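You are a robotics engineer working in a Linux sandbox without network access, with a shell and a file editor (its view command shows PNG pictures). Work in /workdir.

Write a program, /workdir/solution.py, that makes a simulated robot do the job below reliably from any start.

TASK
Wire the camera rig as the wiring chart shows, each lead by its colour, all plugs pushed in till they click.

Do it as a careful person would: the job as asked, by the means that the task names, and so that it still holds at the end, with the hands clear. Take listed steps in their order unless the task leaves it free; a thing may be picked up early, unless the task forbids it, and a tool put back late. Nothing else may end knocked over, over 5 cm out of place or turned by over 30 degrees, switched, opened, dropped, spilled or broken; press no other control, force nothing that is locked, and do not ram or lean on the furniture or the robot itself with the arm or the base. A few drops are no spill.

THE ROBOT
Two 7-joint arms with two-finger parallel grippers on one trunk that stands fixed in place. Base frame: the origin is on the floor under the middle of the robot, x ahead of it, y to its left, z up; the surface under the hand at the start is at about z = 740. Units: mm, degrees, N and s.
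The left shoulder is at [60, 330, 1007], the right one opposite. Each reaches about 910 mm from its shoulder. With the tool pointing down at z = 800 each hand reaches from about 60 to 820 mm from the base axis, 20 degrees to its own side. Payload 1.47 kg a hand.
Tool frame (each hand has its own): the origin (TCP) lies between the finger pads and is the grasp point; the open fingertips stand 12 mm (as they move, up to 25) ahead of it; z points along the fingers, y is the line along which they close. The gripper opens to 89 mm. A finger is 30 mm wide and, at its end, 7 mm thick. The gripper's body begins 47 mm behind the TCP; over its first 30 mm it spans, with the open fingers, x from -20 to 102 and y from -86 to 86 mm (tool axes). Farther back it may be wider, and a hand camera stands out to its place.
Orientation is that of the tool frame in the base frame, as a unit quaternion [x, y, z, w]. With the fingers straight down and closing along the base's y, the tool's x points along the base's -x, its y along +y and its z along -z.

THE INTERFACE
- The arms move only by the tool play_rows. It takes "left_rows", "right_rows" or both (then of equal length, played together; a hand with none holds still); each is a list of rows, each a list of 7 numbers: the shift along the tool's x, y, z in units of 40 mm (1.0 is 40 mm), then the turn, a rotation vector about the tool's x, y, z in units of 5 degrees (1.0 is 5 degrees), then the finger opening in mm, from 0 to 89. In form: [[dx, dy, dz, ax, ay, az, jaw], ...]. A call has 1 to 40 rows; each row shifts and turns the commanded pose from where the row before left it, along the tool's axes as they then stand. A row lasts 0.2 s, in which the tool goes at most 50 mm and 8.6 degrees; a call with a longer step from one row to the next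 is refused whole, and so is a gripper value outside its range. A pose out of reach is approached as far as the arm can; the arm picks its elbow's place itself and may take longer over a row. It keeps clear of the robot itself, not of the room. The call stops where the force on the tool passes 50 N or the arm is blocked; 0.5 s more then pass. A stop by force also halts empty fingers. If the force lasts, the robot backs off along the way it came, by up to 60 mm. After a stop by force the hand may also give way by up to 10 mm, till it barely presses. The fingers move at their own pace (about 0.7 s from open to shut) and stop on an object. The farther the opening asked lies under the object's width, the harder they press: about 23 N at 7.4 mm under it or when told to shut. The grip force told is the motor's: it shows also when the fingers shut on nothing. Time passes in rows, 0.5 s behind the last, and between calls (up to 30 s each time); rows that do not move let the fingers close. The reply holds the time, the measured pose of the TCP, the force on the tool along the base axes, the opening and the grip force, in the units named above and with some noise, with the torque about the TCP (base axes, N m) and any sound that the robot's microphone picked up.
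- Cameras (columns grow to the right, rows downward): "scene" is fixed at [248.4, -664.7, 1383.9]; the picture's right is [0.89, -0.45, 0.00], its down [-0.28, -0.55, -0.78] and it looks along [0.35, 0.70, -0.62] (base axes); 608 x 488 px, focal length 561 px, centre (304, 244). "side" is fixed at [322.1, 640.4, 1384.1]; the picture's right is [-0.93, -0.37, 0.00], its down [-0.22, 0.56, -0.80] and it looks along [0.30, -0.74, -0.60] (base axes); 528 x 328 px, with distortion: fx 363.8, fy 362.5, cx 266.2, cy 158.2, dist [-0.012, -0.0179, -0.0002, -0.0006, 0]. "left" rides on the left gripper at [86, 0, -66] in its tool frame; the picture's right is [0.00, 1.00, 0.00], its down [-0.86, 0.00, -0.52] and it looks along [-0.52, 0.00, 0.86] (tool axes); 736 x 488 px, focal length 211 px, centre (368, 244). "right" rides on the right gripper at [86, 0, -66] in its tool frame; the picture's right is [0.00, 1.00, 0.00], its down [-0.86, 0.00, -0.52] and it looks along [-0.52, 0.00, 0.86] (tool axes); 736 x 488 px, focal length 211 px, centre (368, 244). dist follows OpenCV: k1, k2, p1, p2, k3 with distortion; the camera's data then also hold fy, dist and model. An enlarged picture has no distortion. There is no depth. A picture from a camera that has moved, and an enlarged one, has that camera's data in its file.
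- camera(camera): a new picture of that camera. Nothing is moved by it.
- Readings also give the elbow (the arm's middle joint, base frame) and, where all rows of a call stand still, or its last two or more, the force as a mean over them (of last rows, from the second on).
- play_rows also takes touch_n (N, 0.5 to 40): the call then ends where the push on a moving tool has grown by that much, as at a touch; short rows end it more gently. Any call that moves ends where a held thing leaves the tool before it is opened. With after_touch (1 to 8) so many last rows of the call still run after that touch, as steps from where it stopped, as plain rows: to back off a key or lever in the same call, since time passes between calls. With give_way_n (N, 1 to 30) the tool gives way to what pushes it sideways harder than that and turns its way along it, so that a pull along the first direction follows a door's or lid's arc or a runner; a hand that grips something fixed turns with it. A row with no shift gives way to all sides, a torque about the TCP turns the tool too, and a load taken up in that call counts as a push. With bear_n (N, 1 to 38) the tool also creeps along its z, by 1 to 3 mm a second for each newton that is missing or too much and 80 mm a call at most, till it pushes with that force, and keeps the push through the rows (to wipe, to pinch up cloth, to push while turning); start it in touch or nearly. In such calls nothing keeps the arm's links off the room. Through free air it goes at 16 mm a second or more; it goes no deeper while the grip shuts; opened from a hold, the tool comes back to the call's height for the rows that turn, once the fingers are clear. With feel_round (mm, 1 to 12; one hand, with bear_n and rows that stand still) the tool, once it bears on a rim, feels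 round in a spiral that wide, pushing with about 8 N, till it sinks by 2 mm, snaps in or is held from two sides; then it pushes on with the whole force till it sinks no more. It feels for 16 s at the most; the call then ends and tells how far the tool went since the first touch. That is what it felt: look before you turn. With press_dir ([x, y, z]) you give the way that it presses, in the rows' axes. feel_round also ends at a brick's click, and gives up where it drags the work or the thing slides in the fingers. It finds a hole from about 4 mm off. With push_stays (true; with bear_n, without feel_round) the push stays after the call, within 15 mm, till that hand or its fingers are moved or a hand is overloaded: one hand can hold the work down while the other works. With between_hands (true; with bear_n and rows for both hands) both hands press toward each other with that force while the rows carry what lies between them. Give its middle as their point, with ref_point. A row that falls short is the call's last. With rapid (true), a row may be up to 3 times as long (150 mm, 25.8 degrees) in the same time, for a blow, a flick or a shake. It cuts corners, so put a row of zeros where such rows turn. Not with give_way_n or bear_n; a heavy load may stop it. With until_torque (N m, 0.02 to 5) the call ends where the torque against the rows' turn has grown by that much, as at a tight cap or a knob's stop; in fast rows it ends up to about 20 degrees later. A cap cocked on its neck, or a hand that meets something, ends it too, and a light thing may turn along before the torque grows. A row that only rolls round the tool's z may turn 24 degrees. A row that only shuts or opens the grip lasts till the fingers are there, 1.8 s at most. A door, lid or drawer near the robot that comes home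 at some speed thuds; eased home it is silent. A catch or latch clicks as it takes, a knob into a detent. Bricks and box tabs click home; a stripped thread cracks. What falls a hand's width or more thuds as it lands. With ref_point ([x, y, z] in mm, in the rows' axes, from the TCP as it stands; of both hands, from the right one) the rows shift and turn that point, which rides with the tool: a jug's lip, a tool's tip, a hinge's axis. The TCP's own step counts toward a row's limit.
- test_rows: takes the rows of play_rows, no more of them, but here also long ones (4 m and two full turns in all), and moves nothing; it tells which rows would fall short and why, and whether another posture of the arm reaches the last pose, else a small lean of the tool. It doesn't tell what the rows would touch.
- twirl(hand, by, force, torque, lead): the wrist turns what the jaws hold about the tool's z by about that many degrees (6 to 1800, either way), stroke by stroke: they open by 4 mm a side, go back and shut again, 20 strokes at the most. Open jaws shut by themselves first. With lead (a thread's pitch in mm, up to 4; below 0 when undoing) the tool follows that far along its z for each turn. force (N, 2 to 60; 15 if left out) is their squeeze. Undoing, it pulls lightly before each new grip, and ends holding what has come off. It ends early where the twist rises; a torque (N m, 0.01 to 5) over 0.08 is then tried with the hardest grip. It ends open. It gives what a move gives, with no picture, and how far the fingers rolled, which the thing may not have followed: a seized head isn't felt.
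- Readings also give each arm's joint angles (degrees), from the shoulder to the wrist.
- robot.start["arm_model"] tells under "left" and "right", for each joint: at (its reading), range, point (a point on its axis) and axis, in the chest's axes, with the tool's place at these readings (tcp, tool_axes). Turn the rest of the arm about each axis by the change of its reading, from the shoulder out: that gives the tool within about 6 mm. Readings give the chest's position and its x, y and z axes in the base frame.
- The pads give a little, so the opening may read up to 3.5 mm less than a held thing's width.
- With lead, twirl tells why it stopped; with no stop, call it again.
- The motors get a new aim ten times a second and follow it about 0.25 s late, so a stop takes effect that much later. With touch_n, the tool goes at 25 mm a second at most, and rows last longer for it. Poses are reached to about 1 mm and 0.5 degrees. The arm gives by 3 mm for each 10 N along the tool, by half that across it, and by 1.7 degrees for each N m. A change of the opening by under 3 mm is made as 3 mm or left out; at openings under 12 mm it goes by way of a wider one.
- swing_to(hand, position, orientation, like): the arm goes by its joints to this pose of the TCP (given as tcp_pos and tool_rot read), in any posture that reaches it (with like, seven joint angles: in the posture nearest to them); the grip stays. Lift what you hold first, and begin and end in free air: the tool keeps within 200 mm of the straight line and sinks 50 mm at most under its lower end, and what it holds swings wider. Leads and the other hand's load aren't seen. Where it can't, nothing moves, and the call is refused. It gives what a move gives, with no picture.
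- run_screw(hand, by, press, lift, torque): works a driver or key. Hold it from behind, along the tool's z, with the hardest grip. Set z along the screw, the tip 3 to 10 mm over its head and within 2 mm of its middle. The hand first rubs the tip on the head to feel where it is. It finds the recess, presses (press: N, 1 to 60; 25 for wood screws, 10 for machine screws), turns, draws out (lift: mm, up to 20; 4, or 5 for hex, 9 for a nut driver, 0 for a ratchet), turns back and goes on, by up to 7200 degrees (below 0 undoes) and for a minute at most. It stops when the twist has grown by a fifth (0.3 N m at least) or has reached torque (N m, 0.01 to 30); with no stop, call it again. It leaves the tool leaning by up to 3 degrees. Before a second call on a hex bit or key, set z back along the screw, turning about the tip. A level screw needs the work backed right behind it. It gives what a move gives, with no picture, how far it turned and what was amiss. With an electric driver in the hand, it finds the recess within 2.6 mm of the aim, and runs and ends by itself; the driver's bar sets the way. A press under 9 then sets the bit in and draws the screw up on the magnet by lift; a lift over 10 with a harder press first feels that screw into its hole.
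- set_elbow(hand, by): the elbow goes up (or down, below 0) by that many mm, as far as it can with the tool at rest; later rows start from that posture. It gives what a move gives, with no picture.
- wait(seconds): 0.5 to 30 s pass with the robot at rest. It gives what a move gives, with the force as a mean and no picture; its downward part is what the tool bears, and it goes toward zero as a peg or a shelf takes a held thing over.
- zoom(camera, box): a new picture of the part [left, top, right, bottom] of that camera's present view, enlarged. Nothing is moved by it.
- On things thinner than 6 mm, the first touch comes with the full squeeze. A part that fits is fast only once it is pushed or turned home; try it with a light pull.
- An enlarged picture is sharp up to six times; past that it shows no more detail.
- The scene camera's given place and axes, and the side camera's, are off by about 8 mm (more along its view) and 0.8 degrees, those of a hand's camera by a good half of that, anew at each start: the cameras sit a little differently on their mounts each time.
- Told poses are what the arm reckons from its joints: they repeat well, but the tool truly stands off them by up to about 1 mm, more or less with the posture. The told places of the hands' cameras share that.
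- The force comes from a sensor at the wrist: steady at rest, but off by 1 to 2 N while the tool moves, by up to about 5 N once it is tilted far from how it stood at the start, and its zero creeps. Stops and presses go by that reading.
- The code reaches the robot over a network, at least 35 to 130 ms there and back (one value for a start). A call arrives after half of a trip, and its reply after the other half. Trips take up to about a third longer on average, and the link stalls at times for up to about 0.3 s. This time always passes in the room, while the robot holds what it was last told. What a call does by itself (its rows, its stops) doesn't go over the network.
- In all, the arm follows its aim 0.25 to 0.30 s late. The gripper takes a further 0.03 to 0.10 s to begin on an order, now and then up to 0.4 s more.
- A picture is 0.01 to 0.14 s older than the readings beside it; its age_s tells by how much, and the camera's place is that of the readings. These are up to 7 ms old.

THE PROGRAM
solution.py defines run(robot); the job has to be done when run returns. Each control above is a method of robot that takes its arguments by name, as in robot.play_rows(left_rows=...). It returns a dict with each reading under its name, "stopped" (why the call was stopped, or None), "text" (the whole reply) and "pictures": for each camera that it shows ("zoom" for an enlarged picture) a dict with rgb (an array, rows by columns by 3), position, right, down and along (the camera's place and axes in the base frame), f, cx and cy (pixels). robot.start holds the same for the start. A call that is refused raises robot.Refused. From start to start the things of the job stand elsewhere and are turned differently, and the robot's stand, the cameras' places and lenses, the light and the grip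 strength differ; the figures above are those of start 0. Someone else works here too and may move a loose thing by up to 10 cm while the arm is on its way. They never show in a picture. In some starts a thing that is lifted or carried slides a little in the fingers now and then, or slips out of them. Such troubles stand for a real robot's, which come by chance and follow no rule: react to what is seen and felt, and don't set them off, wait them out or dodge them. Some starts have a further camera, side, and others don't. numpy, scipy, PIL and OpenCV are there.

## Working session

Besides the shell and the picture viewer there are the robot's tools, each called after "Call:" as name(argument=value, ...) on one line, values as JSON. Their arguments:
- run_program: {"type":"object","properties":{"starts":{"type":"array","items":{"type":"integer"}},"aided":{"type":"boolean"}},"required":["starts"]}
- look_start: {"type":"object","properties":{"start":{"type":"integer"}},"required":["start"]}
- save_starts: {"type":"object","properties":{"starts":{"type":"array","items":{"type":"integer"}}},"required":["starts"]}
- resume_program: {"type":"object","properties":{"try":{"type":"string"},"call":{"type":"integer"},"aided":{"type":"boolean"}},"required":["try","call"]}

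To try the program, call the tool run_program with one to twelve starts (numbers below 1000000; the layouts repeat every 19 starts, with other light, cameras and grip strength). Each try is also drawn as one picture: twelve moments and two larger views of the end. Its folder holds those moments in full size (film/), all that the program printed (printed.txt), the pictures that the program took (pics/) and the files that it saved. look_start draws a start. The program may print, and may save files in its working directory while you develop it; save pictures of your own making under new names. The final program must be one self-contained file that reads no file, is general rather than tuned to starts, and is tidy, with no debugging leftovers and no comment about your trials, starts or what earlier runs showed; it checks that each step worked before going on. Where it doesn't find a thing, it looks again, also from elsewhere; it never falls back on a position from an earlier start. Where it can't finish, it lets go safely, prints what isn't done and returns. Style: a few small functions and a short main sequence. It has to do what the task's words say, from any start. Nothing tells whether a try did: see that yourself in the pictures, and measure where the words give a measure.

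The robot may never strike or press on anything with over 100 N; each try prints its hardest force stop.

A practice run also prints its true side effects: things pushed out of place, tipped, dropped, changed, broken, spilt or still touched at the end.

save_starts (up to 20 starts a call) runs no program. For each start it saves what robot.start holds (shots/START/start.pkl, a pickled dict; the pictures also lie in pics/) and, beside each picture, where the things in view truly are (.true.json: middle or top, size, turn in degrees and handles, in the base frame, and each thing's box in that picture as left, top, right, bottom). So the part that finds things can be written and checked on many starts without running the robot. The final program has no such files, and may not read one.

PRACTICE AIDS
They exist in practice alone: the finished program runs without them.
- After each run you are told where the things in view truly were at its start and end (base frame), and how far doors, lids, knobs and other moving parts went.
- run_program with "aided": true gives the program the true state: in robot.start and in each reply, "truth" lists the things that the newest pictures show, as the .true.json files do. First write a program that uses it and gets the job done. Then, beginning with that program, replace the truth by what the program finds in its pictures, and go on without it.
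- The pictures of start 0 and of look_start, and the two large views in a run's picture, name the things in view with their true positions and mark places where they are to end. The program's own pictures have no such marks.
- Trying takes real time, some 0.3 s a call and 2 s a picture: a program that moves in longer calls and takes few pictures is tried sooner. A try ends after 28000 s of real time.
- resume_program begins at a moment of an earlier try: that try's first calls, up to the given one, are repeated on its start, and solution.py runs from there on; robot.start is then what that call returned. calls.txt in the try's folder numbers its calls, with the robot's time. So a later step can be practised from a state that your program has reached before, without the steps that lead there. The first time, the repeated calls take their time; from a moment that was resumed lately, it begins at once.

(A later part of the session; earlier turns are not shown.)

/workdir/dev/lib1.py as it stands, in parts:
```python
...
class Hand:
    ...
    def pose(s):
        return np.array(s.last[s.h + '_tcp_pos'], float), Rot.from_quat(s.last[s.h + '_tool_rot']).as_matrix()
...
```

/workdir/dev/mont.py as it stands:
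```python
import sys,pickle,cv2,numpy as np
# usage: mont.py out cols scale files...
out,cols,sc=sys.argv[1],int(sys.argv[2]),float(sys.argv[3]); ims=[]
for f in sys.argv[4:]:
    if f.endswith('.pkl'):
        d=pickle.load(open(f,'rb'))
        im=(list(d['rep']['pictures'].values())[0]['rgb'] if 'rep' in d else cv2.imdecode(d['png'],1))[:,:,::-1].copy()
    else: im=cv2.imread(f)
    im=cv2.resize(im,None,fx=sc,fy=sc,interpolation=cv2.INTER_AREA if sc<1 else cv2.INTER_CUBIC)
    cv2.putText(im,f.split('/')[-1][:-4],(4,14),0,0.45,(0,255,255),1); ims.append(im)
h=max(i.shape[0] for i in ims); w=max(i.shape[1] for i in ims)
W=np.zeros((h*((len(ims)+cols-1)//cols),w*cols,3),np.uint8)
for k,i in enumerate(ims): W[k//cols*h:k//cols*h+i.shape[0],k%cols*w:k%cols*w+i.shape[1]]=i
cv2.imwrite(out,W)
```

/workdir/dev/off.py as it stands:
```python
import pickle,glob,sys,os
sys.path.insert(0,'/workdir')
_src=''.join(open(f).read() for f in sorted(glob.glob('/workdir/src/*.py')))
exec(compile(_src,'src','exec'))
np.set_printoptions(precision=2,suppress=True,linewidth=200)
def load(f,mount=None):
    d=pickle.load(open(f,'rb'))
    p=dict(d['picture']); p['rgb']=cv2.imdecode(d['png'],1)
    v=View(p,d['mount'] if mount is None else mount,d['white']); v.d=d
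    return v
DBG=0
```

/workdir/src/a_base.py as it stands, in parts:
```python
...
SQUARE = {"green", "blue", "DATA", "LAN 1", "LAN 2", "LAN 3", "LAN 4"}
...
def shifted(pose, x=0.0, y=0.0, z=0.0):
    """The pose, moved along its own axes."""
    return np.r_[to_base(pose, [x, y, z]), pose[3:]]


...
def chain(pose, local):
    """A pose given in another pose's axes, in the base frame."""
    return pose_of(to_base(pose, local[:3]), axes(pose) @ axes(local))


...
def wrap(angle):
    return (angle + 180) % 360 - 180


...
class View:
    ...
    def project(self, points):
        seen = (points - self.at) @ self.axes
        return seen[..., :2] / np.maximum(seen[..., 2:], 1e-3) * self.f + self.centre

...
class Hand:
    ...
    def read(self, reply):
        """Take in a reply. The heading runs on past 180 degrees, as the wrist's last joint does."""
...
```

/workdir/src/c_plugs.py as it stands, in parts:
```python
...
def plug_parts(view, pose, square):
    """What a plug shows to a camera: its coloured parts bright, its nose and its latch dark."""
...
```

View /workdir/v/m.png

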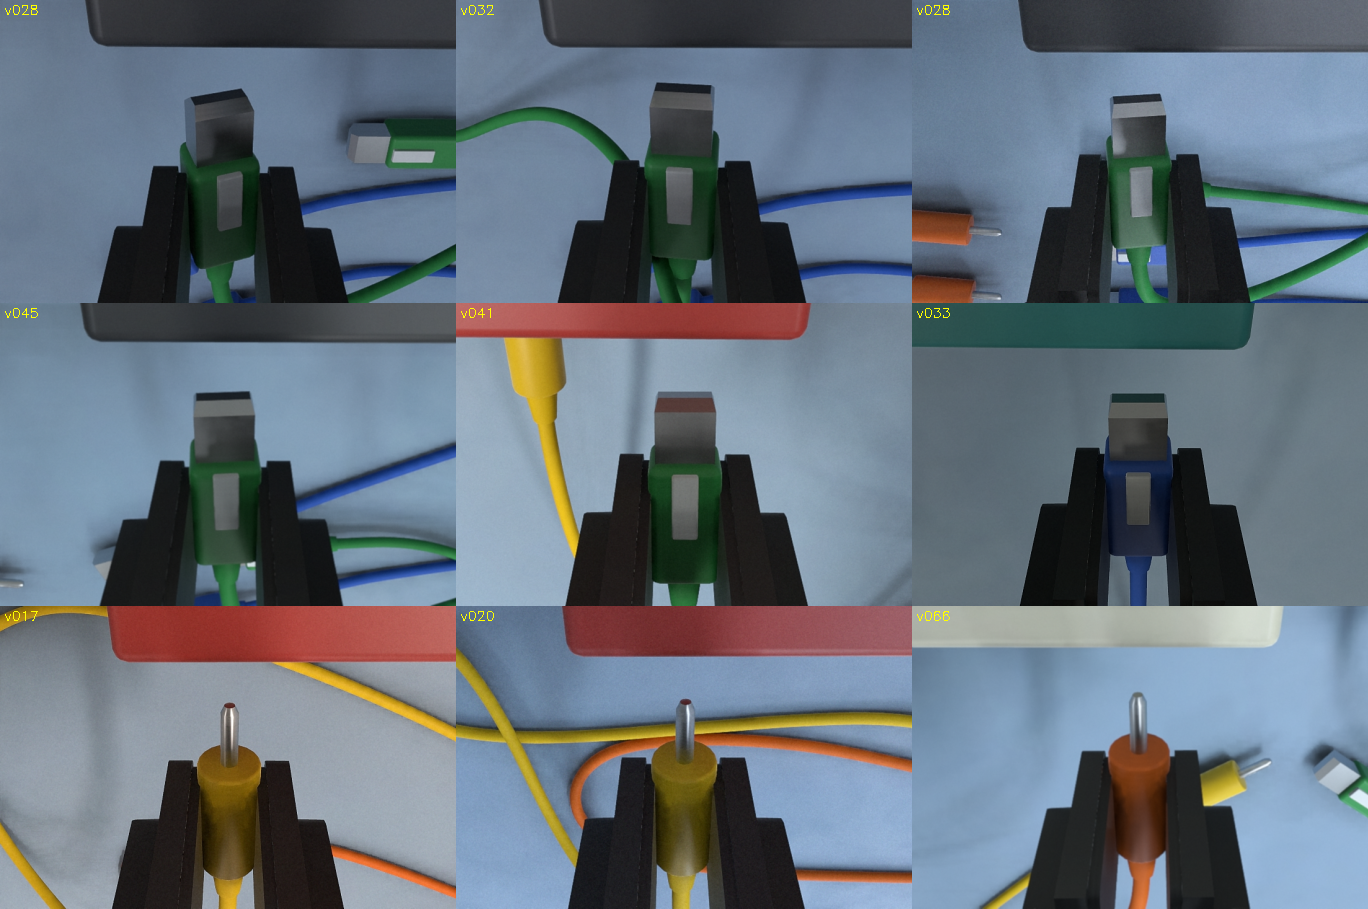

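```bash
cd /workdir && for s in 0 2 3 4 5 6 7 8 9 10 11 12; do echo -n "$s: "; awk '/ == /{c=substr($3,1,2)} / grip /{w=$NF; a=$3} / in hand /{ if (c=="gr"||c=="bl") printf "%s/%s/%s(%s)  ", c, a, w, $1}' runs/009_start$s/log.txt; echo; done; grep -hE "^c[0-9]+ (left|right) " runs/009_start*/log.txt | python3 -c "
import sys,re,numpy as np
for l in sys.stdin:
    print(l.split()[1], [ ' '.join(a.replace(' ','').split(',')[:3:2]) for a in re.findall(r'array\(\[(.*?)\]',l)])"; sed -n '/c13[0-9] /,/c150 /p' runs/009_start7/log.txt | cut -c1-160 | head -20
```

```text
0: gr/-0.30/14.40(c191)  gr/-0.50/14.40(c221)  gr/-0.41/14.40(c247)  bl/-0.50/14.80(c296)  bl/-0.10/14.40(c325)  
2: gr/0.65/14.80(c288)  gr/-0.40/14.30(c318)  bl/-0.40/14.80(c347)  bl/0.60/14.80(c376)  
3: gr/-0.00/15.20(c304)  gr/5.00/14.70(c367)  gr/0.20/14.70(c416)  bl/0.28/14.30(c445)  bl/-0.65/14.30(c475)  
4: gr/-0.27/14.30(c310)  gr/5.29/14.70(c343)  bl/4.70/14.30(c388)  bl/-0.40/14.30(c418)  
5: gr/0.20/14.90(c132)  gr/0.97/14.40(c185)  bl/5.26/14.40(c217)  bl/5.03/14.40(c266)  bl/1.17/14.40(c312)  
6: gr/0.82/14.40(c287)  bl/-0.40/14.40(c339)  bl/0.60/14.40(c367)  bl/-0.40/14.80(c422)  gr/1.40/14.40(c597)  
7: gr/0.02/15.90(c145)  gr/5.00/15.20(c201)  gr/-0.20/14.40(c276)  gr/-0.35/14.40(c306)  bl/5.70/14.40(c337)  bl/0.42/14.40(c392)  bl/-0.50/14.80(c420)  bl/0.40/14.80(c455)  
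8: gr/-0.10/14.40(c226)  gr/0.19/14.40(c254)  bl/0.40/14.40(c285)  bl/0.50/14.40(c315)  
9: gr/0.62/15.70(c136)  gr/0.50/14.70(c191)  gr/-0.00/14.30(c231)  bl/0.10/14.30(c288)  bl/0.10/14.30(c316)  bl/0.10/14.70(c350)  
10: gr/0.40/14.80(c123)  gr/-0.16/14.50(c152)  bl/0.70/14.50(c182)  
11: gr/4.70/14.30(c172)  gr/0.40/14.30(c202)  bl/0.20/14.30(c252)  bl/0.30/14.30(c288)  
12: gr/-1.40/14.70(c138)  gr/0.90/14.70(c171)  bl/-1.90/14.50(c201)  bl/5.01/14.50(c250)  bl/-1.90/14.50(c276)  
left ['698.4 789.9', '698.4 789.8']
right ['699.4 791.2', '699.5 791.1']
left ['699.1 790.5', '699.8 790.2']
right ['699.4 790.7', '699.4 791.1']
left ['697.9 789.9', '698.3 789.6']
right ['699.4 790.5', '699.4 790.7']
left ['700.8 790.4', '700.6 790.6']
right ['699.2 789.5', '699.6 789.3']
left ['699.2 789.7', '699. 789.7']
right ['699.9 790.8', '700.1 790.6']
left ['698.4 789.', '698.4 789.2', '698.5 788.9']
right ['698.6 789.4', '698.5 789.3']
left ['701.2 791.4', '701.1 791.4', '701.2 790.5']
right ['699.8 789.2', '699.8 789.4']
left ['699.8 790.', '699.8 790.']
right ['699. 789.4', '699.3 789.2']
left ['698.6 791.4', '698.7 791.2']
right ['699.7 792.2', '700.1 792.6']
left ['699.1 789.', '699.3 789.2']
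right ['699.2 790.7', '699.4 790.4']
left ['698.6 789.8', '699. 789.6', '699.3 789.6']
right ['700.1 790.5', '699.7 790.8']
left ['700.5 790.7', '700.5 790.7']
right ['698.2 790.2', '698.5 789.9']
c131 inspect [ 668.8 -146.   746.7   91.3    0.3   -0. ] 0.01
c131 crowding 0.00 0.00 21 12
  [v027] right call 135 green plug [670.0, -158.0, 746.0] hd 91.0 tilt 90 local [   5.9   -0.5 -113.8]
c135 pick [ 668.8 -145.9  748.2   91.2   -0.5   -0. ] 0.02 [  0.3 -20.9]
c139 touch -0.25 [-0.4 -0.2  0.2]
c141 grip 0.02 [0.4 0.2 1.8] 15.90
c141 held [ 18.3   0.  -24.5  -0.   -0.1   0. ]
  [v028] right call 145 green plug [661.0, -87.0, 812.0] hd 0.0 tilt 89 local [  5.9   0.6 -24.7]
c145 in hand [ 18.1   0.  -22.8  -0.    0.3   0. ] 0.09
    call 149 t=226.8 right [669.9, -88.5, 814.8] F=[-0.4, 0.1, -0.3] heard=None stop=stopped in row 9 (right hand): the force
c149 in? 0 0 [-11.   -0.4   0.4  -0.4   0.4   0.2] [-0.4  0.1 -0.3]
    call 152 t=230.7 right [669.3, -87.3, 816.2] F=[-1.2, -0.3, -0.6] heard=None stop=stopped in row 9 (right hand): the force
c152 in? 0 2 [-11.6   0.8   1.8  -0.3   0.4   0.3] [-1.2 -0.3 -0.6]
    call 155 t=234.7 right [669.0, -87.8, 811.3] F=[-1.0, -0.5, -0.8] heard=None stop=stopped in row 9 (right hand): the force
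c155 in? 0 -2 [-11.9   0.3  -3.1  -0.2   0.2  -0. ] [-1.  -0.5 -0.8]
    call 159 t=239.5 right [669.3, -87.1, 814.1] F=[-0.9, -0.3, -0.4] heard=None stop=stopped in row 9 (right hand): the force
c159 in? 2 0 [-11.6   1.   -0.3   0.1   0.4   0.1] [-0.9 -0.3 -0.4]
    call 161 t=242.6 right [669.8, -89.6, 814.3] F=[-1.0, 0.3, -0.5] heard=None stop=stopped in row 9 (right hand): the force
c161 in? -2 0 [-11.1  -1.5  -0.1   0.1   0.2  -0.2] [-1.   0.3 -0.5]
    call 166 t=248.2 right [669.3, -88.3, 817.5] F=[-1.1, -0.3, -0.2] heard=None stop=stopped in row 9 (right hand): the force
```

```bash
cd /workdir && python3 - <<'E'
exec(open('dev/off.py').read())
for s in (3,4,5,7,8,10,11,12):
    seen={}
    for f in sorted(glob.glob(f'runs/009_start{s}/v*.pkl')):
        d=pickle.load(open(f,'rb'))
        for t in d['truth'] or []:
            if 'plug' in t['name'] and 670<t['centre'][0]<686.5 and t['centre'][2]>780:
                seen.setdefault((t['name'],tuple(t['centre']),t.get('yaw'),t.get('tilt')),[]).append(f[-7:-4])
    print(s,[(k,v[0],v[-1]) for k,v in seen.items()])
print(t)
E
grep -B3 -A3 -i "50 N\|passed" runs/009_start2/log.txt | cut -c1-200 | head; awk '/stop=/ && !/force/' runs/009_start2/log.txt | grep -v "stop=None" | head; ls runs/009_start2 | grep -v pkl
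```

```text
3 [(('blue plug', (681.0, -64.0, 791.0), -89.0, 87), '065', '096')]
4 [(('yellow plug', (680.0, 343.0, 789.0), -91.0, 93), '027', '088'), (('yellow plug', (680.0, 343.0, 789.0), -91.0, 94), '031', '068'), (('orange plug', (682.0, 101.0, 790.0), -91.0, 91), '069', '071'), (('orange plug', (681.0, 101.0, 789.0), -92.0, 91), '072', '088')]
5 [(('green plug', (686.0, 206.0, 790.0), -84.0, 89), '038', '040'), (('green plug', (686.0, 206.0, 790.0), -85.0, 89), '041', '055'), (('green plug', (686.0, 206.0, 790.0), -86.0, 89), '056', '062'), (('orange plug', (681.0, 0.0, 789.0), -90.0, 93), '057', '060'), (('orange plug', (681.0, -1.0, 789.0), -87.0, 92), '061', '068'), (('green plug', (686.0, 206.0, 790.0), -86.0, 90), '063', '074'), (('orange plug', (681.0, -1.0, 789.0), -88.0, 92), '069', '070'), (('orange plug', (681.0, 0.0, 789.0), -88.0, 93), '071', '074')]
7 [(('orange plug', (681.0, -317.0, 789.0), -90.0, 92), '070', '079')]
8 [(('orange plug', (681.0, 100.0, 789.0), -90.0, 94), '062', '065'), (('orange plug', (681.0, 100.0, 789.0), -91.0, 94), '066', '087'), (('orange plug', (681.0, 100.0, 789.0), -91.0, 92), '073', '076'), (('orange plug', (681.0, 100.0, 788.0), -91.0, 94), '077', '080'), (('orange plug', (681.0, 101.0, 789.0), -91.0, 94), '084', '084'), (('orange plug', (681.0, 101.0, 789.0), -91.0, 93), '088', '088')]
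10 [(('blue plug', (680.0, -301.0, 789.0), -94.0, 93), '034', '057'), (('blue plug', (680.0, -301.0, 789.0), -94.0, 94), '058', '061')]
11 [(('orange plug', (681.0, -267.0, 789.0), -90.0, 93), '058', '060'), (('orange plug', (681.0, -266.0, 789.0), -91.0, 93), '061', '061'), (('orange plug', (680.0, -266.0, 789.0), -91.0, 93), '062', '076'), (('orange plug', (680.0, -267.0, 789.0), -90.0, 93), '077', '077'), (('orange plug', (680.0, -267.0, 789.0), -89.0, 93), '078', '086'), (('orange plug', (680.0, -267.0, 789.0), -88.0, 93), '087', '087')]
12 [(('yellow plug', (681.0, 293.0, 789.0), -90.0, 92), '018', '021'), (('yellow plug', (683.0, 90.0, 790.0), 89.0, 90), '022', '049'), (('yellow plug', (681.0, 293.0, 789.0), -89.0, 92), '022', '055'), (('yellow plug', (683.0, 90.0, 790.0), 89.0, 91), '050', '055'), (('orange plug', (682.0, 50.0, 789.0), -91.0, 92), '050', '053'), (('orange plug', (681.0, 51.0, 789.0), -91.0, 94), '054', '055'), (('yellow plug', (683.0, 90.0, 790.0), 88.0, 91), '056', '062'), (('yellow plug', (681.0, 292.0, 789.0), -89.0, 91), '056', '062'), (('yellow plug', (683.0, 91.0, 790.0), 88.0, 91), '063', '064'), (('yellow plug', (681.0, 292.0, 791.0), -89.0, 89), '063', '064'), (('yellow plug', (683.0, 91.0, 789.0), 88.0, 91), '065', '081'), (('yellow plug', (681.0, 292.0, 790.0), -89.0, 89), '065', '081')]
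{'name': 'wiring chart', 'centre': [909.0, -57.0, 873.0], 'size': [420.0, 193.0, 265.0], 'yaw': -93.0, 'tilt': 0, 'foot_top_z': [740.0, 1005.0]}
    call 262 t=431.6 right [587.7, 5.2, 774.8] F=[1.0, 0.0, 1.7] heard=None stop=stopped in row 11 (right hand): the forc
    call 293 t=484.0 right [678.5, -37.1, 811.1] F=[-3.5, -1.2, 1.1] heard=snap stop=stopped in row 14 (right hand): the forc
    call 351 t=595.8 right [675.5, -302.6, 809.3] F=[-1.0, 0.1, 0.9] heard=None stop=stopped in row 10 (right hand): the forc
    call 352 t=598.8 right [680.9, -302.8, 809.0] F=[-0.8, 0.1, 0.2] heard=snap stop=stopped in row 12 (right hand): the forc
    call 384 t=653.3 right [680.9, -113.3, 810.5] F=[-3.5, -0.6, -0.8] heard=snap stop=stopped in row 12 (right hand): the forc
    call 533 t=918.0 right [682.2, -266.8, 809.4] F=[-4.2, -0.4, 0.6] heard=snap stop=stopped in row 13 (right hand): the forc
calls.txt
film
film.png
log.txt
pics
printed.txt
solution.py
```

```bash
cd /workdir && sed -n '/c18[0-9] /,/c20[0-9] /p' runs/009_start5/log.txt | cut -c1-200 | head -20; python3 - <<'E'
exec(open('dev/off.py').read())
for f in sorted(glob.glob(f'runs/009_start5/v0[23]*.pkl')):
    d=pickle.load(open(f,'rb'))
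    print(f[-8:],[(t['centre'],t['yaw'],t['tilt']) for t in d['truth'] or [] if 'green plug' in t['name']])
E
head -5 runs/009_start2/calls.txt | cut -c1-200; grep -i "stop" runs/009_start2/calls.txt | cut -c1-200 | head -30; cat runs/009_start2/printed.txt | tail -5
```

```text
c181 grip 0.97 [ 0.1 -0.6 -0.4] 14.40
c181 held [ 18.    0.  -20.1  -0.    0.3   0. ]
  [v031] left call 185 green plug [663.0, 206.0, 816.0] hd 0.0 tilt 88 local [  6.2   0.4 -19.1]
c185 in hand [ 16.9  -0.  -21.9   0.    3.5   0. ] 0.02
    call 189 t=305.0 left [675.6, 206.6, 810.0] F=[-0.8, -0.3, -0.8] heard=None stop=stopped in row 11 (left hand): the force
c189 in? 0 0 [-6.6  0.5 -0.9  0.   0.1  0. ] [-0.8 -0.3 -0.8]
    call 190 t=307.4 left [677.0, 206.2, 810.2] F=[-2.8, 1.3, -0.5] heard=None stop=stopped in row 9 (left hand): the force 
c190 push 20 False [-5.2  0.1 -0.7  0.4  0.4  0.1] [-2.8  1.3 -0.5]
    call 191 t=311.0 left [684.0, 206.6, 808.0] F=[-30.4, 3.9, 7.9] heard=snap stop=None
    call 191 SHORT left [694.4 206.2 810.2   0.3   0.1   0.1] [-10.4   0.4  -2.2  -0.3   1.6   0.1]
c191 push 30 True [ 1.8  0.5 -2.9  0.   2.   0.2] [-30.4   3.9   7.9]
c192 DONE (CAMERA A, DATA)
    call 194 SHORT left [684.6 206.6 828.    0.    1.7   0.2] [  0.1  -0.9 -12.5  -0.    0.   -0.3]
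    call 195 SHORT left [686.2 205.8 865.   -0.    1.7  -0.1] [ 7.9 -0.1 13.3  0.1 -2.2 -0.1]
  [v032] right call 199 blue plug [504.0, -42.0, 746.0] hd 86.0 tilt 90 local [ -78.7  -21.4 -211.4]
c199 overview blue ((1.24, [514.1 -85.8 746.4 110.    0.    0. ]), (0.98, [503.5 -37.  746.4  90.    0.    0. ]), (0.68, [ 508.8 -110.8  746.4  -80.     0.     0. ]), (0.67, [ 492.8 -339.4  746.4 -160
c199 == blue (CAMERA B, DATA) [514.1 -85.8 746.4 110.    0.    0. ] right
  [v033] right call 203 blue plug [517.0, -94.0, 746.0] hd 108.0 tilt 90 local [  91.2    0.8 -112.1]
c203 inspect [512.6 -82.1 746.7 108.    0.2  -0. ] 0.10
v020.pkl [([583.0, -216.0, 747.0], -7.0, 88), ([625.0, -221.0, 746.0], -8.0, 90)]
v021.pkl [([583.0, -216.0, 747.0], -7.0, 88), ([625.0, -221.0, 746.0], -8.0, 90)]
v022.pkl [([583.0, -216.0, 747.0], -7.0, 88), ([625.0, -221.0, 746.0], -8.0, 90)]
v023.pkl [([583.0, -216.0, 747.0], -7.0, 88), ([625.0, -221.0, 746.0], -8.0, 90)]
v024.pkl [([583.0, -216.0, 747.0], -7.0, 88), ([625.0, -221.0, 746.0], -8.0, 90)]
v025.pkl [([549.0, -157.0, 747.0], -24.0, 90), ([661.0, -87.0, 817.0], -90.0, 90)]
v026.pkl [([549.0, -157.0, 747.0], -24.0, 90), ([687.0, -88.0, 790.0], -90.0, 91)]
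v027.pkl [([549.0, -157.0, 747.0], -24.0, 90), ([687.0, -88.0, 790.0], -90.0, 91)]
v028.pkl [([562.0, -90.0, 747.0], -22.0, 88), ([687.0, -88.0, 790.0], -90.0, 91)]
v029.pkl [([562.0, -90.0, 747.0], -22.0, 88), ([687.0, -88.0, 790.0], -90.0, 91)]
v030.pkl [([562.0, -90.0, 747.0], -22.0, 88), ([687.0, -88.0, 790.0], -90.0, 91)]
v031.pkl [([663.0, 206.0, 816.0], -90.0, 88), ([687.0, -88.0, 790.0], -90.0, 91)]
v032.pkl [([687.0, 207.0, 790.0], -90.0, 91), ([687.0, -88.0, 790.0], -90.0, 91)]
v033.pkl [([687.0, 207.0, 790.0], -90.0, 91), ([687.0, -88.0, 790.0], -90.0, 91)]
v034.pkl [([687.0, 207.0, 790.0], -90.0, 91), ([687.0, -88.0, 790.0], -90.0, 91)]
v035.pkl [([687.0, 207.0, 790.0], -90.0, 90), ([687.0, -88.0, 790.0], -90.0, 91)]
v036.pkl [([687.0, 207.0, 790.0], -90.0, 90), ([687.0, -88.0, 790.0], -90.0, 91)]
v037.pkl [([687.0, 207.0, 790.0], -90.0, 90), ([687.0, -88.0, 790.0], -90.0, 91)]
v038.pkl [([686.0, 206.0, 790.0], -84.0, 89), ([588.0, -146.0, 746.0], -149.0, 90)]
v039.pkl [([686.0, 206.0, 790.0], -84.0, 89), ([588.0, -146.0, 746.0], -149.0, 90)]
1 4.1 s play_rows
2 5.6 s play_rows
3 6.6 s play_rows
4 6.7 s camera
5 9.1 s play_rows
```

```bash
cd /workdir && sed -n '/v033/,/v039/p' runs/009_start5/log.txt | cut -c1-190; R=runs/009_start5; python3 dev/mont.py v/m.png 3 0.62 $R/v032.pkl $R/v035.pkl $R/v036.pkl $R/v037.pkl $R/v038.pkl $R/v039.pkl
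```

```text
  [v033] right call 203 blue plug [517.0, -94.0, 746.0] hd 108.0 tilt 90 local [  91.2    0.8 -112.1]
c203 inspect [512.6 -82.1 746.7 108.    0.2  -0. ] 0.10
c203 crowding 0.00 132.04 21 10
  [v034] right call 207 blue plug [517.0, -94.0, 746.0] hd 108.0 tilt 90 local [   4.2   -0.7 -107.8]
c207 pick [512.6 -82.1 746.  107.9   1.5  -0. ] 0.11 [ 0.1 -0.1]
c210 touch 4.05 [-0.9 -0.9  2. ]
c211 touch 4.06 [-0.6 -0.3  1.8]
c213 grip 5.26 [-0.6 -0.6  0.5] 14.40
c213 held [ 17.9   0.  -24.2  -0.   -0.    0. ]
  [v035] right call 217 blue plug [663.0, -353.0, 811.0] hd 0.0 tilt 90 local [  8.3  -0.5 -24.4]
c217 in hand [ 20.    0.  -25.2   0.   -0.6  -0. ] 0.20
c220 in? 0 0 [-5.9 -0.  -0.3  0.2  0.4  0. ] [-8.8 -0.7  3.3]
    call 221 t=370.7 right [680.0, -351.7, 813.5] F=[-3.9, -0.6, 0.4] heard=snap stop=stopped in row 14 (right hand): the forc
c221 push 20 True [ 0.5  0.5 -1.1  0.1  0.6 -0.2] [-3.9 -0.6  0.4]
c222 DONE (CAMERA B, DATA)
  [v036] right call 228 blue plug [509.0, -35.0, 746.0] hd 81.0 tilt 90 local [ -77.2  -13.7 -213.1]
c228 overview blue ((1.10, [511.8 -25.2 746.4  80.    0.    0. ]), (0.63, [ 401.3 -311.1  746.4  160.     0.     0. ]))
c228 == blue (SWITCH, LAN 3) [511.8 -25.2 746.4  80.    0.    0. ] right
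  [v037] right call 232 blue plug [509.0, -35.0, 746.0] hd 81.0 tilt 90 local [  88.8   -0.9 -112.4]
c232 inspect [511.  -22.2 746.7  81.3   0.2  -0. ] 0.04
c232 crowding 41.24 88.31 21 9
c232 by cable [510.7 -24.2 746.7  81.3   0.2  -0. ] [-84.3  22. ]
c237 touch -0.47 [-0.6 -0.7  1.2]
c239 grip -0.47 [-0.8 -0.1  0.8] 14.40
    call 241 t=403.6 right [463.5, -10.7, 801.7] F=[3.9, -0.3, 0.3] heard=None stop=stopped in row 3 (right hand): the force
    call 242 t=405.1 right [456.6, -9.2, 802.7] F=[-1.1, 0.4, 0.4] heard=pop stop=stopped in row 1 (right hand): the force
  [v038] right call 249 
c249 overview blue ((1.15, [460.8 -16.2 746.4  80.    0.    0. ]))
c249 == blue (SWITCH, LAN 3) [460.8 -16.2 746.4  80.    0.    0. ] right
  [v039] right call 253 
```

View /workdir/v/m.png

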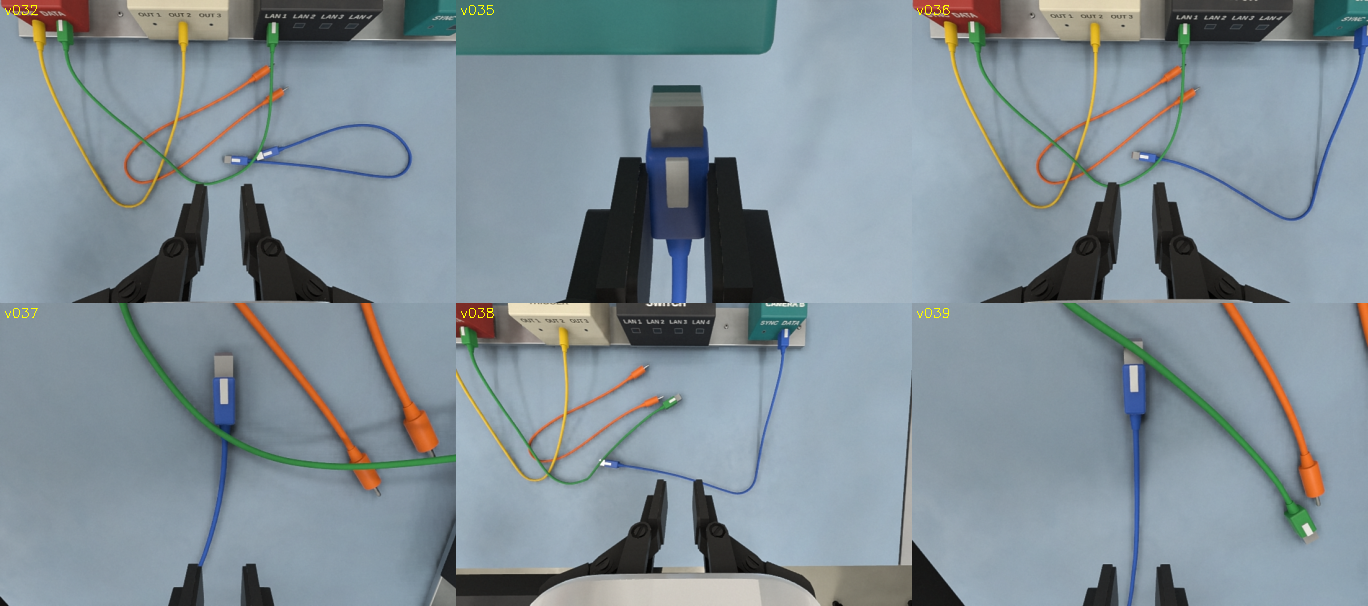

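```bash
cd /workdir && for s in 0 2 4 5 6 7 8 9 10 11 12; do echo "--- $s"; awk '/ == /{printf "\n%s %s %s%s %s:", $1, substr($3,1,3), $4, $5 $6, substr($NF,1,1)} / crowding /{printf " cr(%d,%d,h%d)", $3,$4,$6} / by cable /{printf " BYCABLE"} / slide /{printf " SLIDE"} / aside /{printf " ASIDE"} / DONE /{printf " DONE"} / in hand /{printf " inhand"} /heard=(pop|thud)/{printf " POP/THUD"} /SHORT/{printf " s"}' runs/009_start$s/log.txt | grep -vE ": cr\([0-9]+,[0-9]+,h[0-9]+\) inhand( s)* DONE( s)*$" | tr -d '(),' | sed 's/CAMERA//; s/TRIGGER//; s/SWITCH//' | paste -sd'|' | cut -c1-900; done
```

```text
--- 0
|c109 gre LAN1 r: cr00h12|c130 gre LAN1 r: cr00h12|c151 gre LAN1 r: cr00h12 BYCABLE|c204 gre ADATA l: cr00h11 inhand ASIDE|c259 blu BDATA r: cr39162h8 BYCABLE
--- 2
|c49 yel ASYNC l: cr00h12|c68 yel ASYNC l: cr00h12|c87 yel ASYNC l: cr00h12 BYCABLE|c109 yel ASYNC l: cr014h6 SLIDE|c131 yel ASYNC l: cr0217h4 SLIDE|c154 yel ASYNC l: cr024h4 SLIDE|c204 gre LAN1 r: cr00h12|c226 gre LAN1 r: cr00h12|c247 gre LAN1 r: cr00h12 BYCABLE|c392 ora OUT3 l: cr32170h0|c399 ora OUT3 l: cr26171h0|c406 ora OUT3 l: cr109169h0|c413 yel OUT2 l: cr1271h4 BYCABLE|c462 ora OUT3 l: cr406h2 BYCABLE
--- 4
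 s s|c59 yel ASYNC l: cr038h5 SLIDE|c80 yel OUT2 l: cr027h4 SLIDE|c103 yel ASYNC l: cr012h2 inhand s ASIDE|c154 yel ASYNC l:|c161 yel OUT2 l: cr0136h2 BYCABLE|c214 gre LAN1 l: cr00h11 SLIDE|c235 gre LAN1 l: cr0143h9|c254 gre LAN1 l: cr0139h9|c273 gre LAN1 l: cr0135h9 BYCABLE|c432 ora OUT3 l: cr264h4 BYCABLE|c454 ora OUT3 l: cr00h6 inhand s ASIDE|c496 ora OUT3 l: cr022h7 ASIDE|c519 ora OUT3 l:|c526 yel ASYNC l:|c533 yel ASYNC l:|c540 yel ASYNC l:|c550 yel ASYNC l:|c557 ora OUT3 l: cr174208h0|c564 ora OUT3 l: cr177208h0|c571 ora OUT3 l: cr08h8 BYCABLE
--- 5
|c144 gre ADATA l: cr2295h3 BYCABLE|c228 blu LAN3 r: cr4188h9 BYCABLE POP/THUD|c249 blu LAN3 r: cr028h10 inhand ASIDE|c275 blu LAN3 r: cr00h12 BYCABLE|c323 ora OUT3 r: cr00h12 SLIDE|c344 ora OUT3 r: cr4338h3 BYCABLE|c364 ora OUT3 r: cr00h11 inhand ASIDE|c396 ora OUT3 l:|c405 ora OUT3 r: cr02h9 BYCABLE|c425 ora OUT3 r: cr49149h4 BYCABLE|c445 ora OUT3 r: cr53140h0|c452 ora OUT3 r: cr53141h0|c459 ora OUT3 r: cr54139h1 BYCABLE|c479 ora OUT3 r: cr16166h3 BYCABLE|c499 ora OUT3 r: cr62131h0|c506 ora OUT3 l:
--- 6
|c77 yel OUT2 l: cr00h12 inhand ASIDE|c111 yel OUT2 l: cr00h11 SLIDE|c132 yel OUT2 l: cr00h6 SLIDE|c153 yel OUT2 l: cr00h7 inhand ASIDE|c202 yel OUT2 l: cr00h12 inhand ASIDE|c248 yel OUT2 l: cr00h10 BYCABLE|c299 gre ADATA l:|c306 gre ADATA l:|c313 gre ADATA l:|c350 blu LAN3 r: cr00h12 inhand ASIDE|c435 ora OUT3 l: cr9149h9 SLIDE|c559 gre ADATA l: cr00h9 BYCABLE
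--- 7
|c49 yel ASYNC l: cr00h12 SLIDE|c126 gre LAN1 r: cr00h12 inhand ASIDE|c181 gre LAN1 r: cr037h1 inhand ASIDE|c237 gre LAN1 r: cr00h3 BYCABLE|c318 blu BDATA r: cr00h8 inhand ASIDE|c354 blu BDATA r: cr00h11 SLIDE|c403 blu LAN3 r: cr00h12 inhand ASIDE|c501 ora BSYNC r: cr00h12 inhand ASIDE|c533 ora BSYNC r:|c540 ora BSYNC r:|c547 ora BSYNC r:|c554 ora BSYNC r:|c561 ora BSYNC r:
--- 8
 s s|c119 gre LAN1 r: cr00h12|c140 gre LAN1 r: cr00h12|c163 gre LAN1 r: cr00h12 BYCABLE|c185 gre LAN1 r: cr00h6 ASIDE|c329 ora OUT3 l: cr440h4 SLIDE|c351 ora OUT3 l: cr316h3 SLIDE|c372 ora OUT3 l: cr20h4 inhand ASIDE|c405 ora OUT3 l: cr30h8 inhand ASIDE|c433 ora OUT3 l:|c440 ora OUT3 l: cr00h12 BYCABLE|c460 ora OUT3 l: cr01h6 ASIDE|c485 ora OUT3 l: cr00h12 inhand ASIDE|c513 ora OUT3 l:|c520 ora OUT3 l: cr00h12 BYCABLE|c541 ora OUT3 l: cr00h12 inhand ASIDE|c569 ora OUT3 l: cr00h12 inhand ASIDE
--- 9
|c49 yel ASYNC l: cr00h7 SLIDE|c71 yel ASYNC l: cr00h12 inhand s ASIDE|c104 yel ASYNC l: cr22187h0|c111 yel ASYNC l: cr23188h0|c118 gre LAN1 r: cr00h12 inhand ASIDE|c205 gre LAN1 l:|c251 blu BDATA r: cr0320h8 BYCABLE|c299 blu LAN3 r: cr00h12 inhand ASIDE|c364 ora OUT3 l: cr00h7 inhand ASIDE|c397 ora OUT3 l: cr00h9 inhand s ASIDE|c430 ora BSYNC r: cr00h7 BYCABLE|c453 ora OUT3 l: cr0166h1 SLIDE|c475 ora OUT3 l: cr00h3 inhand ASIDE|c511 ora OUT3 l: cr00h9 SLIDE|c560 yel ASYNC l: cr0229h1 SLIDE|c583 yel ASYNC l: cr0104h6 SLIDE|c605 yel ASYNC l: cr108191h6 BYCABLE|c625 yel ASYNC l: cr1210h1 BYCABLE|c646 yel ASYNC l: cr24145h0|c653 yel ASYNC l: cr25148h0|c660 yel ASYNC l: cr25145h0|c668 ora BSYNC r: cr17165h1 BYCABLE
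--- 10
|c165 blu BDATA r: cr00h12 inhand ASIDE|c200 blu BDATA r:|c207 blu BDATA r:|c245 ora BSYNC r: cr108114h5 BYCABLE|c293 blu LAN3 r: cr00h12 BYCABLE|c314 blu BDATA r:|c321 blu BDATA r:|c328 blu BDATA r:|c335 blu LAN3 r: cr00h12 BYCABLE|c356 blu BDATA r:|c363 blu BDATA r:
--- 11
|c77 yel OUT2 l: cr069h10 inhand ASIDE|c109 yel OUT2 l: cr0222h6 SLIDE|c131 yel OUT2 l: cr159147h0|c138 yel OUT2 l: cr157151h0|c145 yel OUT2 l: cr151147h0|c214 blu BDATA r: cr90121h9 BYCABLE|c264 blu LAN3 r:|c300 ora OUT3 r: cr10h7 ASIDE|c324 ora BSYNC r: cr00h4 inhand ASIDE|c358 ora BSYNC r: cr00h8 inhand ASIDE|c388 ora BSYNC r:|c397 yel OUT2 l: cr30187h4 BYCABLE|c455 ora BSYNC r: cr2261h2 BYCABLE|c479 ora BSYNC r:|c488 ora BSYNC r: cr00h4 inhand ASIDE|c518 ora BSYNC r:|c527 ora BSYNC r: cr00h4 BYCABLE|c549 ora BSYNC r:|c558 ora BSYNC r: cr00h6 inhand ASIDE
--- 12
|c49 yel ASYNC l: cr00h9 inhand ASIDE|c81 yel OUT2 l: cr00h12 inhand ASIDE|c113 yel ASYNC l:|c213 blu LAN3 r: cr5993h9 BYCABLE|c233 blu LAN3 r: cr021h10 inhand ASIDE|c288 ora OUT3 l: cr30h12 inhand ASIDE|c320 ora OUT3 l: cr20h12 inhand ASIDE|c349 ora OUT3 l: cr043h7 BYCABLE|c371 yel OUT2 l:|c378 yel OUT2 l:|c385 yel OUT2 l: cr035h2 ASIDE|c408 ora OUT3 l: cr30h9 BYCABLE|c430 ora OUT3 l: cr30h4 SLIDE|c451 ora OUT3 l: cr60h4 SLIDE|c473 ora OUT3 l: cr30h5 SLIDE|c493 ora OUT3 l: cr40h4 SLIDE|c514 ora OUT3 l: cr50h5 SLIDE|c536 ora OUT3 l: cr200h2 BYCABLE
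```

```bash
cd /workdir && f(){ echo "-- $1 $2"; awk -v c="^c$2 == " '$0~c{p=1} p&&/overview/{exit} p' runs/009_start$1/log.txt | grep -v crowding | cut -c1-150 | tr -s ' '; }; f 0 109; f 2 49; f 2 204; f 4 235; f 8 119;  f 12 451; f 2 131; f 6 111; f 9 71; f 6 299; f 3 150
```

```text
-- 0 109
c109 == green (SWITCH, LAN 1) [ 671.4 -187.8 746.4 70. 0. 0. ] right
 [v023] right call 114 green plug [665.0, -192.0, 746.0] hd 77.0 tilt 90 local [ 92.3 4.4 -112. ]
c114 inspect [ 667.5 -179.9 746.5 77. 0.1 -0. ] 0.01
 [v024] right call 118 green plug [665.0, -192.0, 746.0] hd 77.0 tilt 90 local [ 7.4 -0.7 -113.7]
c118 pick [ 667.6 -179.9 748.5 77. -1.3 -0. ] 0.02 [ -3.7 -18.1]
c121 touch -0.42 [0.3 0. 0. ]
c123 grip -0.07 [ 0.2 -0.2 0.6] 16.00
 [v025] left call 130 
-- 2 49
c49 == yellow (CAMERA A, SYNC) [673. 87. 746.4 -90. 0. 0. ] left
 [v015] left call 53 yellow plug [673.0, 98.0, 746.0] hd -91.0 tilt 90 local [ 89.1 0.6 -112. ]
c53 inspect [672.3 86.5 746.3 -90.7 0. -0. ] 0.00
 [v016] left call 57 yellow plug [673.0, 98.0, 746.0] hd -91.0 tilt 90 local [ 5.6 -0. -114.3]
c57 pick [672.4 86.6 745.7 -90.5 0.9 0. ] 0.01 [-0.2 24.2]
c60 touch -0.47 [0. 0.4 0.4]
c62 grip 0.03 [0.4 0.3 1.1] 11.50
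 [v017] left call 68 
-- 2 204
c204 == green (SWITCH, LAN 1) [672. -38.7 746.4 60. 0. 0. ] right
 [v036] right call 209 green plug [664.0, -46.0, 746.0] hd 64.0 tilt 90 local [ 89. 2.4 -111.2]
c209 inspect [669.8 -35.2 746.6 64.1 0.1 -0. ] 0.01
 [v037] right call 213 green plug [664.0, -46.0, 746.0] hd 64.0 tilt 90 local [ 5.9 0.5 -113.8]
c213 pick [670. -35.1 747.3 64.1 0.4 -0. ] 0.02 [ -7.8 -14.9]
c217 touch 0.18 [ 0.2 -0.4 0.7]
c219 grip 0.27 [ 0.5 -0.2 0.7] 16.00
 [v038] left call 226 
-- 4 235
c235 == green (SWITCH, LAN 1) [631.8 12.3 746.4 80. 0. 0. ] left
 [v040] left call 239 green plug [630.0, 2.0, 746.0] hd 86.0 tilt 90 local [ 89.2 0.1 -111. ]
c239 inspect [629.2 11.2 746.3 85.9 0. 0. ] 0.01
 [v041] left call 243 green plug [630.0, 2.0, 746.0] hd 86.0 tilt 90 local [ 7.7 -1.9 -107.5]
c243 pick [629.3 11.1 745.9 85.9 1. 0. ] 0.01 [-0.2 0. ]
 call 245 t=343.6 left [628.0, -7.8, 777.7] F=[0.3, -0.4, 0.8] heard=None stop=stopped in row 5 (left hand): the force 
c246 touch 12.61 [ 0.4 -0.5 1. ]
c247 touch 12.61 [ 0.2 -0.5 0.7]
 [v042] left call 254 
-- 8 119
c119 == green (SWITCH, LAN 1) [672.9 -94.8 746.4 70. 0. 0. ] right
 [v026] right call 124 green plug [668.0, -103.0, 746.0] hd 74.0 tilt 90 local [ 90.6 2.9 -111.9]
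c124 inspect [671.9 -92.5 746.5 74.1 0. -0. ] 0.01
 [v027] right call 128 green plug [668.0, -103.0, 746.0] hd 74.0 tilt 90 local [ 7. 0.6 -113.4]
c128 pick [672. -92.4 747.4 74.1 -0.3 -0. ] 0.03 [ -0. -20.7]
c131 touch -0.33 [-0.3 -0.2 0.4]
c133 grip -0.00 [ 0. -0.7 0.8] 16.30
 [v028] left call 140 
-- 12 451
c451 == orange (TRIGGER, OUT 3) [618.3 -50.5 746.4 -30. 0. 0. ] left
 [v069] left call 455 orange plug [606.0, -42.0, 751.0] hd -31.0 tilt 67 local [ 84.7 0.9 -107.7]
c455 inspect [617.5 -50.1 746.5 -30.8 0.3 -0. ] 0.03
 [v070] left call 459 orange plug [606.0, -42.0, 751.0] hd -31.0 tilt 67 local [ 4.3 1.4 -104.8]
c459 pick [616.8 -49.6 747.5 -30.7 10.7 0. ] 0.01 [-8.1 0.1]
c462 touch 1.64 [-0.2 0.5 0.7]
c463 touch 1.65 [-0.2 0.6 0.7]
c465 grip 1.39 [-0.1 0.3 0.1] 12.90
c465 held [ 18.6 -0. -24.1 0. 8.2 0. ]
c465 slide [600. 14. 0. -30.8 0. 0. ]
 call 467 t=735.8 left [600.8, 13.9, 772.4] F=[-0.6, 0.2, 1.0] heard=None stop=stopped in row 3 (left hand): the force 
 [v071] left call 473 
-- 2 131
c131 == yellow (CAMERA A, SYNC) [564.3 66.2 746.4 -80. 0. 0. ] left
 [v026] left call 135 yellow plug [562.0, 77.0, 747.0] hd -78.0 tilt 90 local [ 88.9 -0.4 -111.4]
c135 inspect [564.1 66.4 746.3 -77.7 -0. 0. ] 0.01
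 [v027] left call 139 yellow plug [562.0, 77.0, 747.0] hd -78.0 tilt 90 local [ 6.3 0.6 -106.5]
c139 pick [564.1 66.5 745.5 -77.6 2.5 0. ] 0.01 [-0.1 0.1]
 call 142 t=213.2 left [561.4, 84.5, 774.5] F=[0.0, 0.3, -0.2] heard=None stop=stopped in row 5 (left hand): the force 
c143 touch 6.92 [-0.5 0.3 0.7]
c144 touch 4.32 [-0.1 0.4 1.4]
c146 grip 5.32 [-0.3 0. 0.3] 12.90
c146 held [ 17.9 -0. -24.3 0. 0.1 -0. ]
c146 slide [600. 38. 0. -77.7 0. 0. ]
 call 148 t=225.1 left [600.2, 39.4, 770.3] F=[0.0, 0.2, 0.1] heard=None stop=stopped in row 2 (left hand): the force 
 [v028] left call 154 
-- 6 111
c111 == yellow (TRIGGER, OUT 2) [684.5 88.6 746.4 -40. 0. 0. ] left
 [v023] left call 115 yellow plug [677.0, 96.0, 747.0] hd -38.0 tilt 90 local [ 90.5 0.3 -110.1]
c115 inspect [685.3 89.1 746.6 -38.3 0.1 0. ] 0.01
 [v024] left call 119 yellow plug [677.0, 96.0, 747.0] hd -38.0 tilt 90 local [ 7. -0.2 -115.9]
c119 pick [684.9 89.4 750.2 -38.3 1.1 -0. ] 0.02 [-23.9 3.3]
c122 touch 1.21 [-0.1 0. 0. ]
c124 grip 1.11 [ 0. -0.1 -0.4] 13.00
c124 held [ 16. -0. -33.5 -0. 23.9 -0. ]
c124 slide [600. 46. 0. -38.3 0. 0. ]
 call 126 t=195.8 left [599.6, 45.5, 778.7] F=[-0.1, 0.1, -0.4] heard=None stop=stopped in row 4 (left hand): the force 
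 [v025] left call 132 
-- 9 71
c71 == yellow (CAMERA A, SYNC) [ 623.6 107.3 746.4 -110. 0. 0. ] left
 [v018] left call 75 yellow plug [626.0, 119.0, 747.0] hd -115.0 tilt 90 local [ 87.7 -1.4 -111.8]
c75 inspect [ 622.2 108.8 746.4 -114.6 0.1 0. ] 0.00
 [v019] left call 79 yellow plug [626.0, 119.0, 747.0] hd -115.0 tilt 90 local [ 7.3 -0.4 -106.2]
c79 pick [ 622.3 108.9 746.3 -114.7 2.1 0. ] 0.00 [-0. -0.2]
c83 touch -0.45 [-0.5 0.2 0.5]
c85 grip 0.75 [-0.3 0.2 -0.3] 12.90
c85 held [ 17.8 -0. -19.8 0. 0. 0. ]
 [v020] left call 89 yellow plug [664.0, 293.0, 816.0] hd 0.0 tilt 90 local [ 6.7 0. -19. ]
c89 in hand [ 25.7 0. -17.3 0. 9.6 0. ] 0.10
c92 in? 0 0 [-6.6 0.1 -0.5 0.2 0.5 0.2] [-8.5 0.6 3.4]
 call 93 t=137.8 left [671.4, 293.0, 798.4] F=[-1.6, 0.4, -0.1] heard=None stop=stopped in row 13 (left hand): the force
c93 push 20 False [-0.9 -0.2 -5.1 0.2 1.6 0.3] [-1.6 0.4 -0.1]
 call 94 SHORT left [684.7 293. 798.4 0.1 -8. 0.3] [-9.8 0.3 -5.3 0. 1.1 0. ]
c94 push 30 False [ 2.6 0.1 -10.4 0.2 2.7 0.3] [-22.3 0.8 2.9]
 call 95 t=142.2 left [673.4, 293.0, 793.6] F=[-2.1, 0.1, -1.3] heard=None stop=stopped in row 4 (left hand): the force 
c95 aside [ 496. 126. 0. -114.6 0. 0. ]
 [v021] left call 104 
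-- 6 299
c299 == green (CAMERA A, DATA) [605. -65.6 746.4 40. 0. 0. ] left
 [v043] left call 303 blue plug [549.0, -85.0, 746.0] hd 66.0 tilt 90 local [ 43.6 21.1 -112.2]
c303 inspect [607.2 -62. 746.9 46.1 0.2 -0. ] 0.62
 [v044] left call 306 
-- 3 150
```

```bash
cd /workdir && cat > dev/cases.py <<'E'
# collect in-hand and pick cases from logs
import re
def nums(s): return [float(x) for x in re.findall(r'-?\d+\.?\d*(?:e-?\d+)?',s)]
def cases(dirs):
    H,P=[],[]
    for d in dirs:
        L=open(d+'/log.txt').read().split('\n'); views=[]
        for i,l in enumerate(L):
            m=re.match(r'  \[v(\d+)\]',l)
            if m: views.append(f'{d}/v{m[1]}.pkl')
            if ' == ' in l: colour=l.split()[2]
            if re.match(r'c\d+ held',l): held=np.array(nums(l.split('held')[1]))
            if re.match(r'c\d+ inspect',l): ins=np.array(nums(l.split('inspect')[1])[:6])
            if re.match(r'c\d+ pick',l): P.append((views[-2],views[-1],colour,ins,np.array(nums(l.split('pick')[1])[:6])))
            if ' in hand ' in l: H.append((views[-1],colour,held,np.array(nums(l.split('in hand')[1])[:6])))
    return H,P
def true_pose(v,colour,near):
    ts=[t for t in v.d['truth'] or [] if t['name']==colour+' plug']
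    if not ts: return None
    t=min(ts,key=lambda t:np.linalg.norm(np.array(t['centre'])-near[:3]))
    if np.linalg.norm(np.array(t['centre'])-shifted(near,-12)[:3])>15: return None
    hd=wrap(t['yaw']+90); pitch=90-t['tilt']
    if abs(wrap(hd-near[3]))>90: hd=wrap(hd+180)
    return shifted(np.r_[t['centre'],near[3]+wrap(hd-near[3]),pitch,0],12)
def overlay(v,pose,square,sc=2,half=26,pts=None):
    c=v.project(shifted(pose,-12)[:3]); r=int(half*v.f/np.linalg.norm(v.at-pose[:3])); k=220/r
    M=np.array([[k,0,220-k*c[0]],[0,k,220-k*c[1]]])
    im=cv2.warpAffine((255*(v.rgb/255)**0.7).astype(np.uint8)[:,:,::-1].copy(),M,(440,440),flags=cv2.INTER_CUBIC)
    for p,_ in plug_parts(v,pose,square):
        h=cv2.convexHull(np.round((v.project(p)*k+M[:,2])*16).astype(np.int32)); cv2.polylines(im,[h],True,(255,0,255),1,cv2.LINE_AA,4)
    return im[:,90:350]
def sheet(ims,cols,out='v/m.png'):
    h,w=ims[0].shape[:2]; W=np.zeros((h*((len(ims)+cols-1)//cols),w*cols,3),np.uint8)
    for k,i in enumerate(ims): W[k//cols*h:k//cols*h+h,k%cols*w:k%cols*w+w]=i
    cv2.imwrite(out,W)
E
python3 - <<'E'
exec(open('dev/off.py').read()); exec(open('dev/cases.py').read())
H,P=cases(sorted(glob.glob('runs/009_*')))
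print(len(H),len(P))
ims=[]
for f,c,held,seen in H:
    if any(k in f for k in ['t0/v033','t0/v047','t10/v033','t5/v025','t8/v039','t0/v017','t0/v059','t12/v017','t5/v021','t8/v061']):
        v=load(f); ims.append(overlay(v,chain(v.d['pose'],held),c in SQUARE))
sheet(ims,5)
E
```

```text
116 160
```

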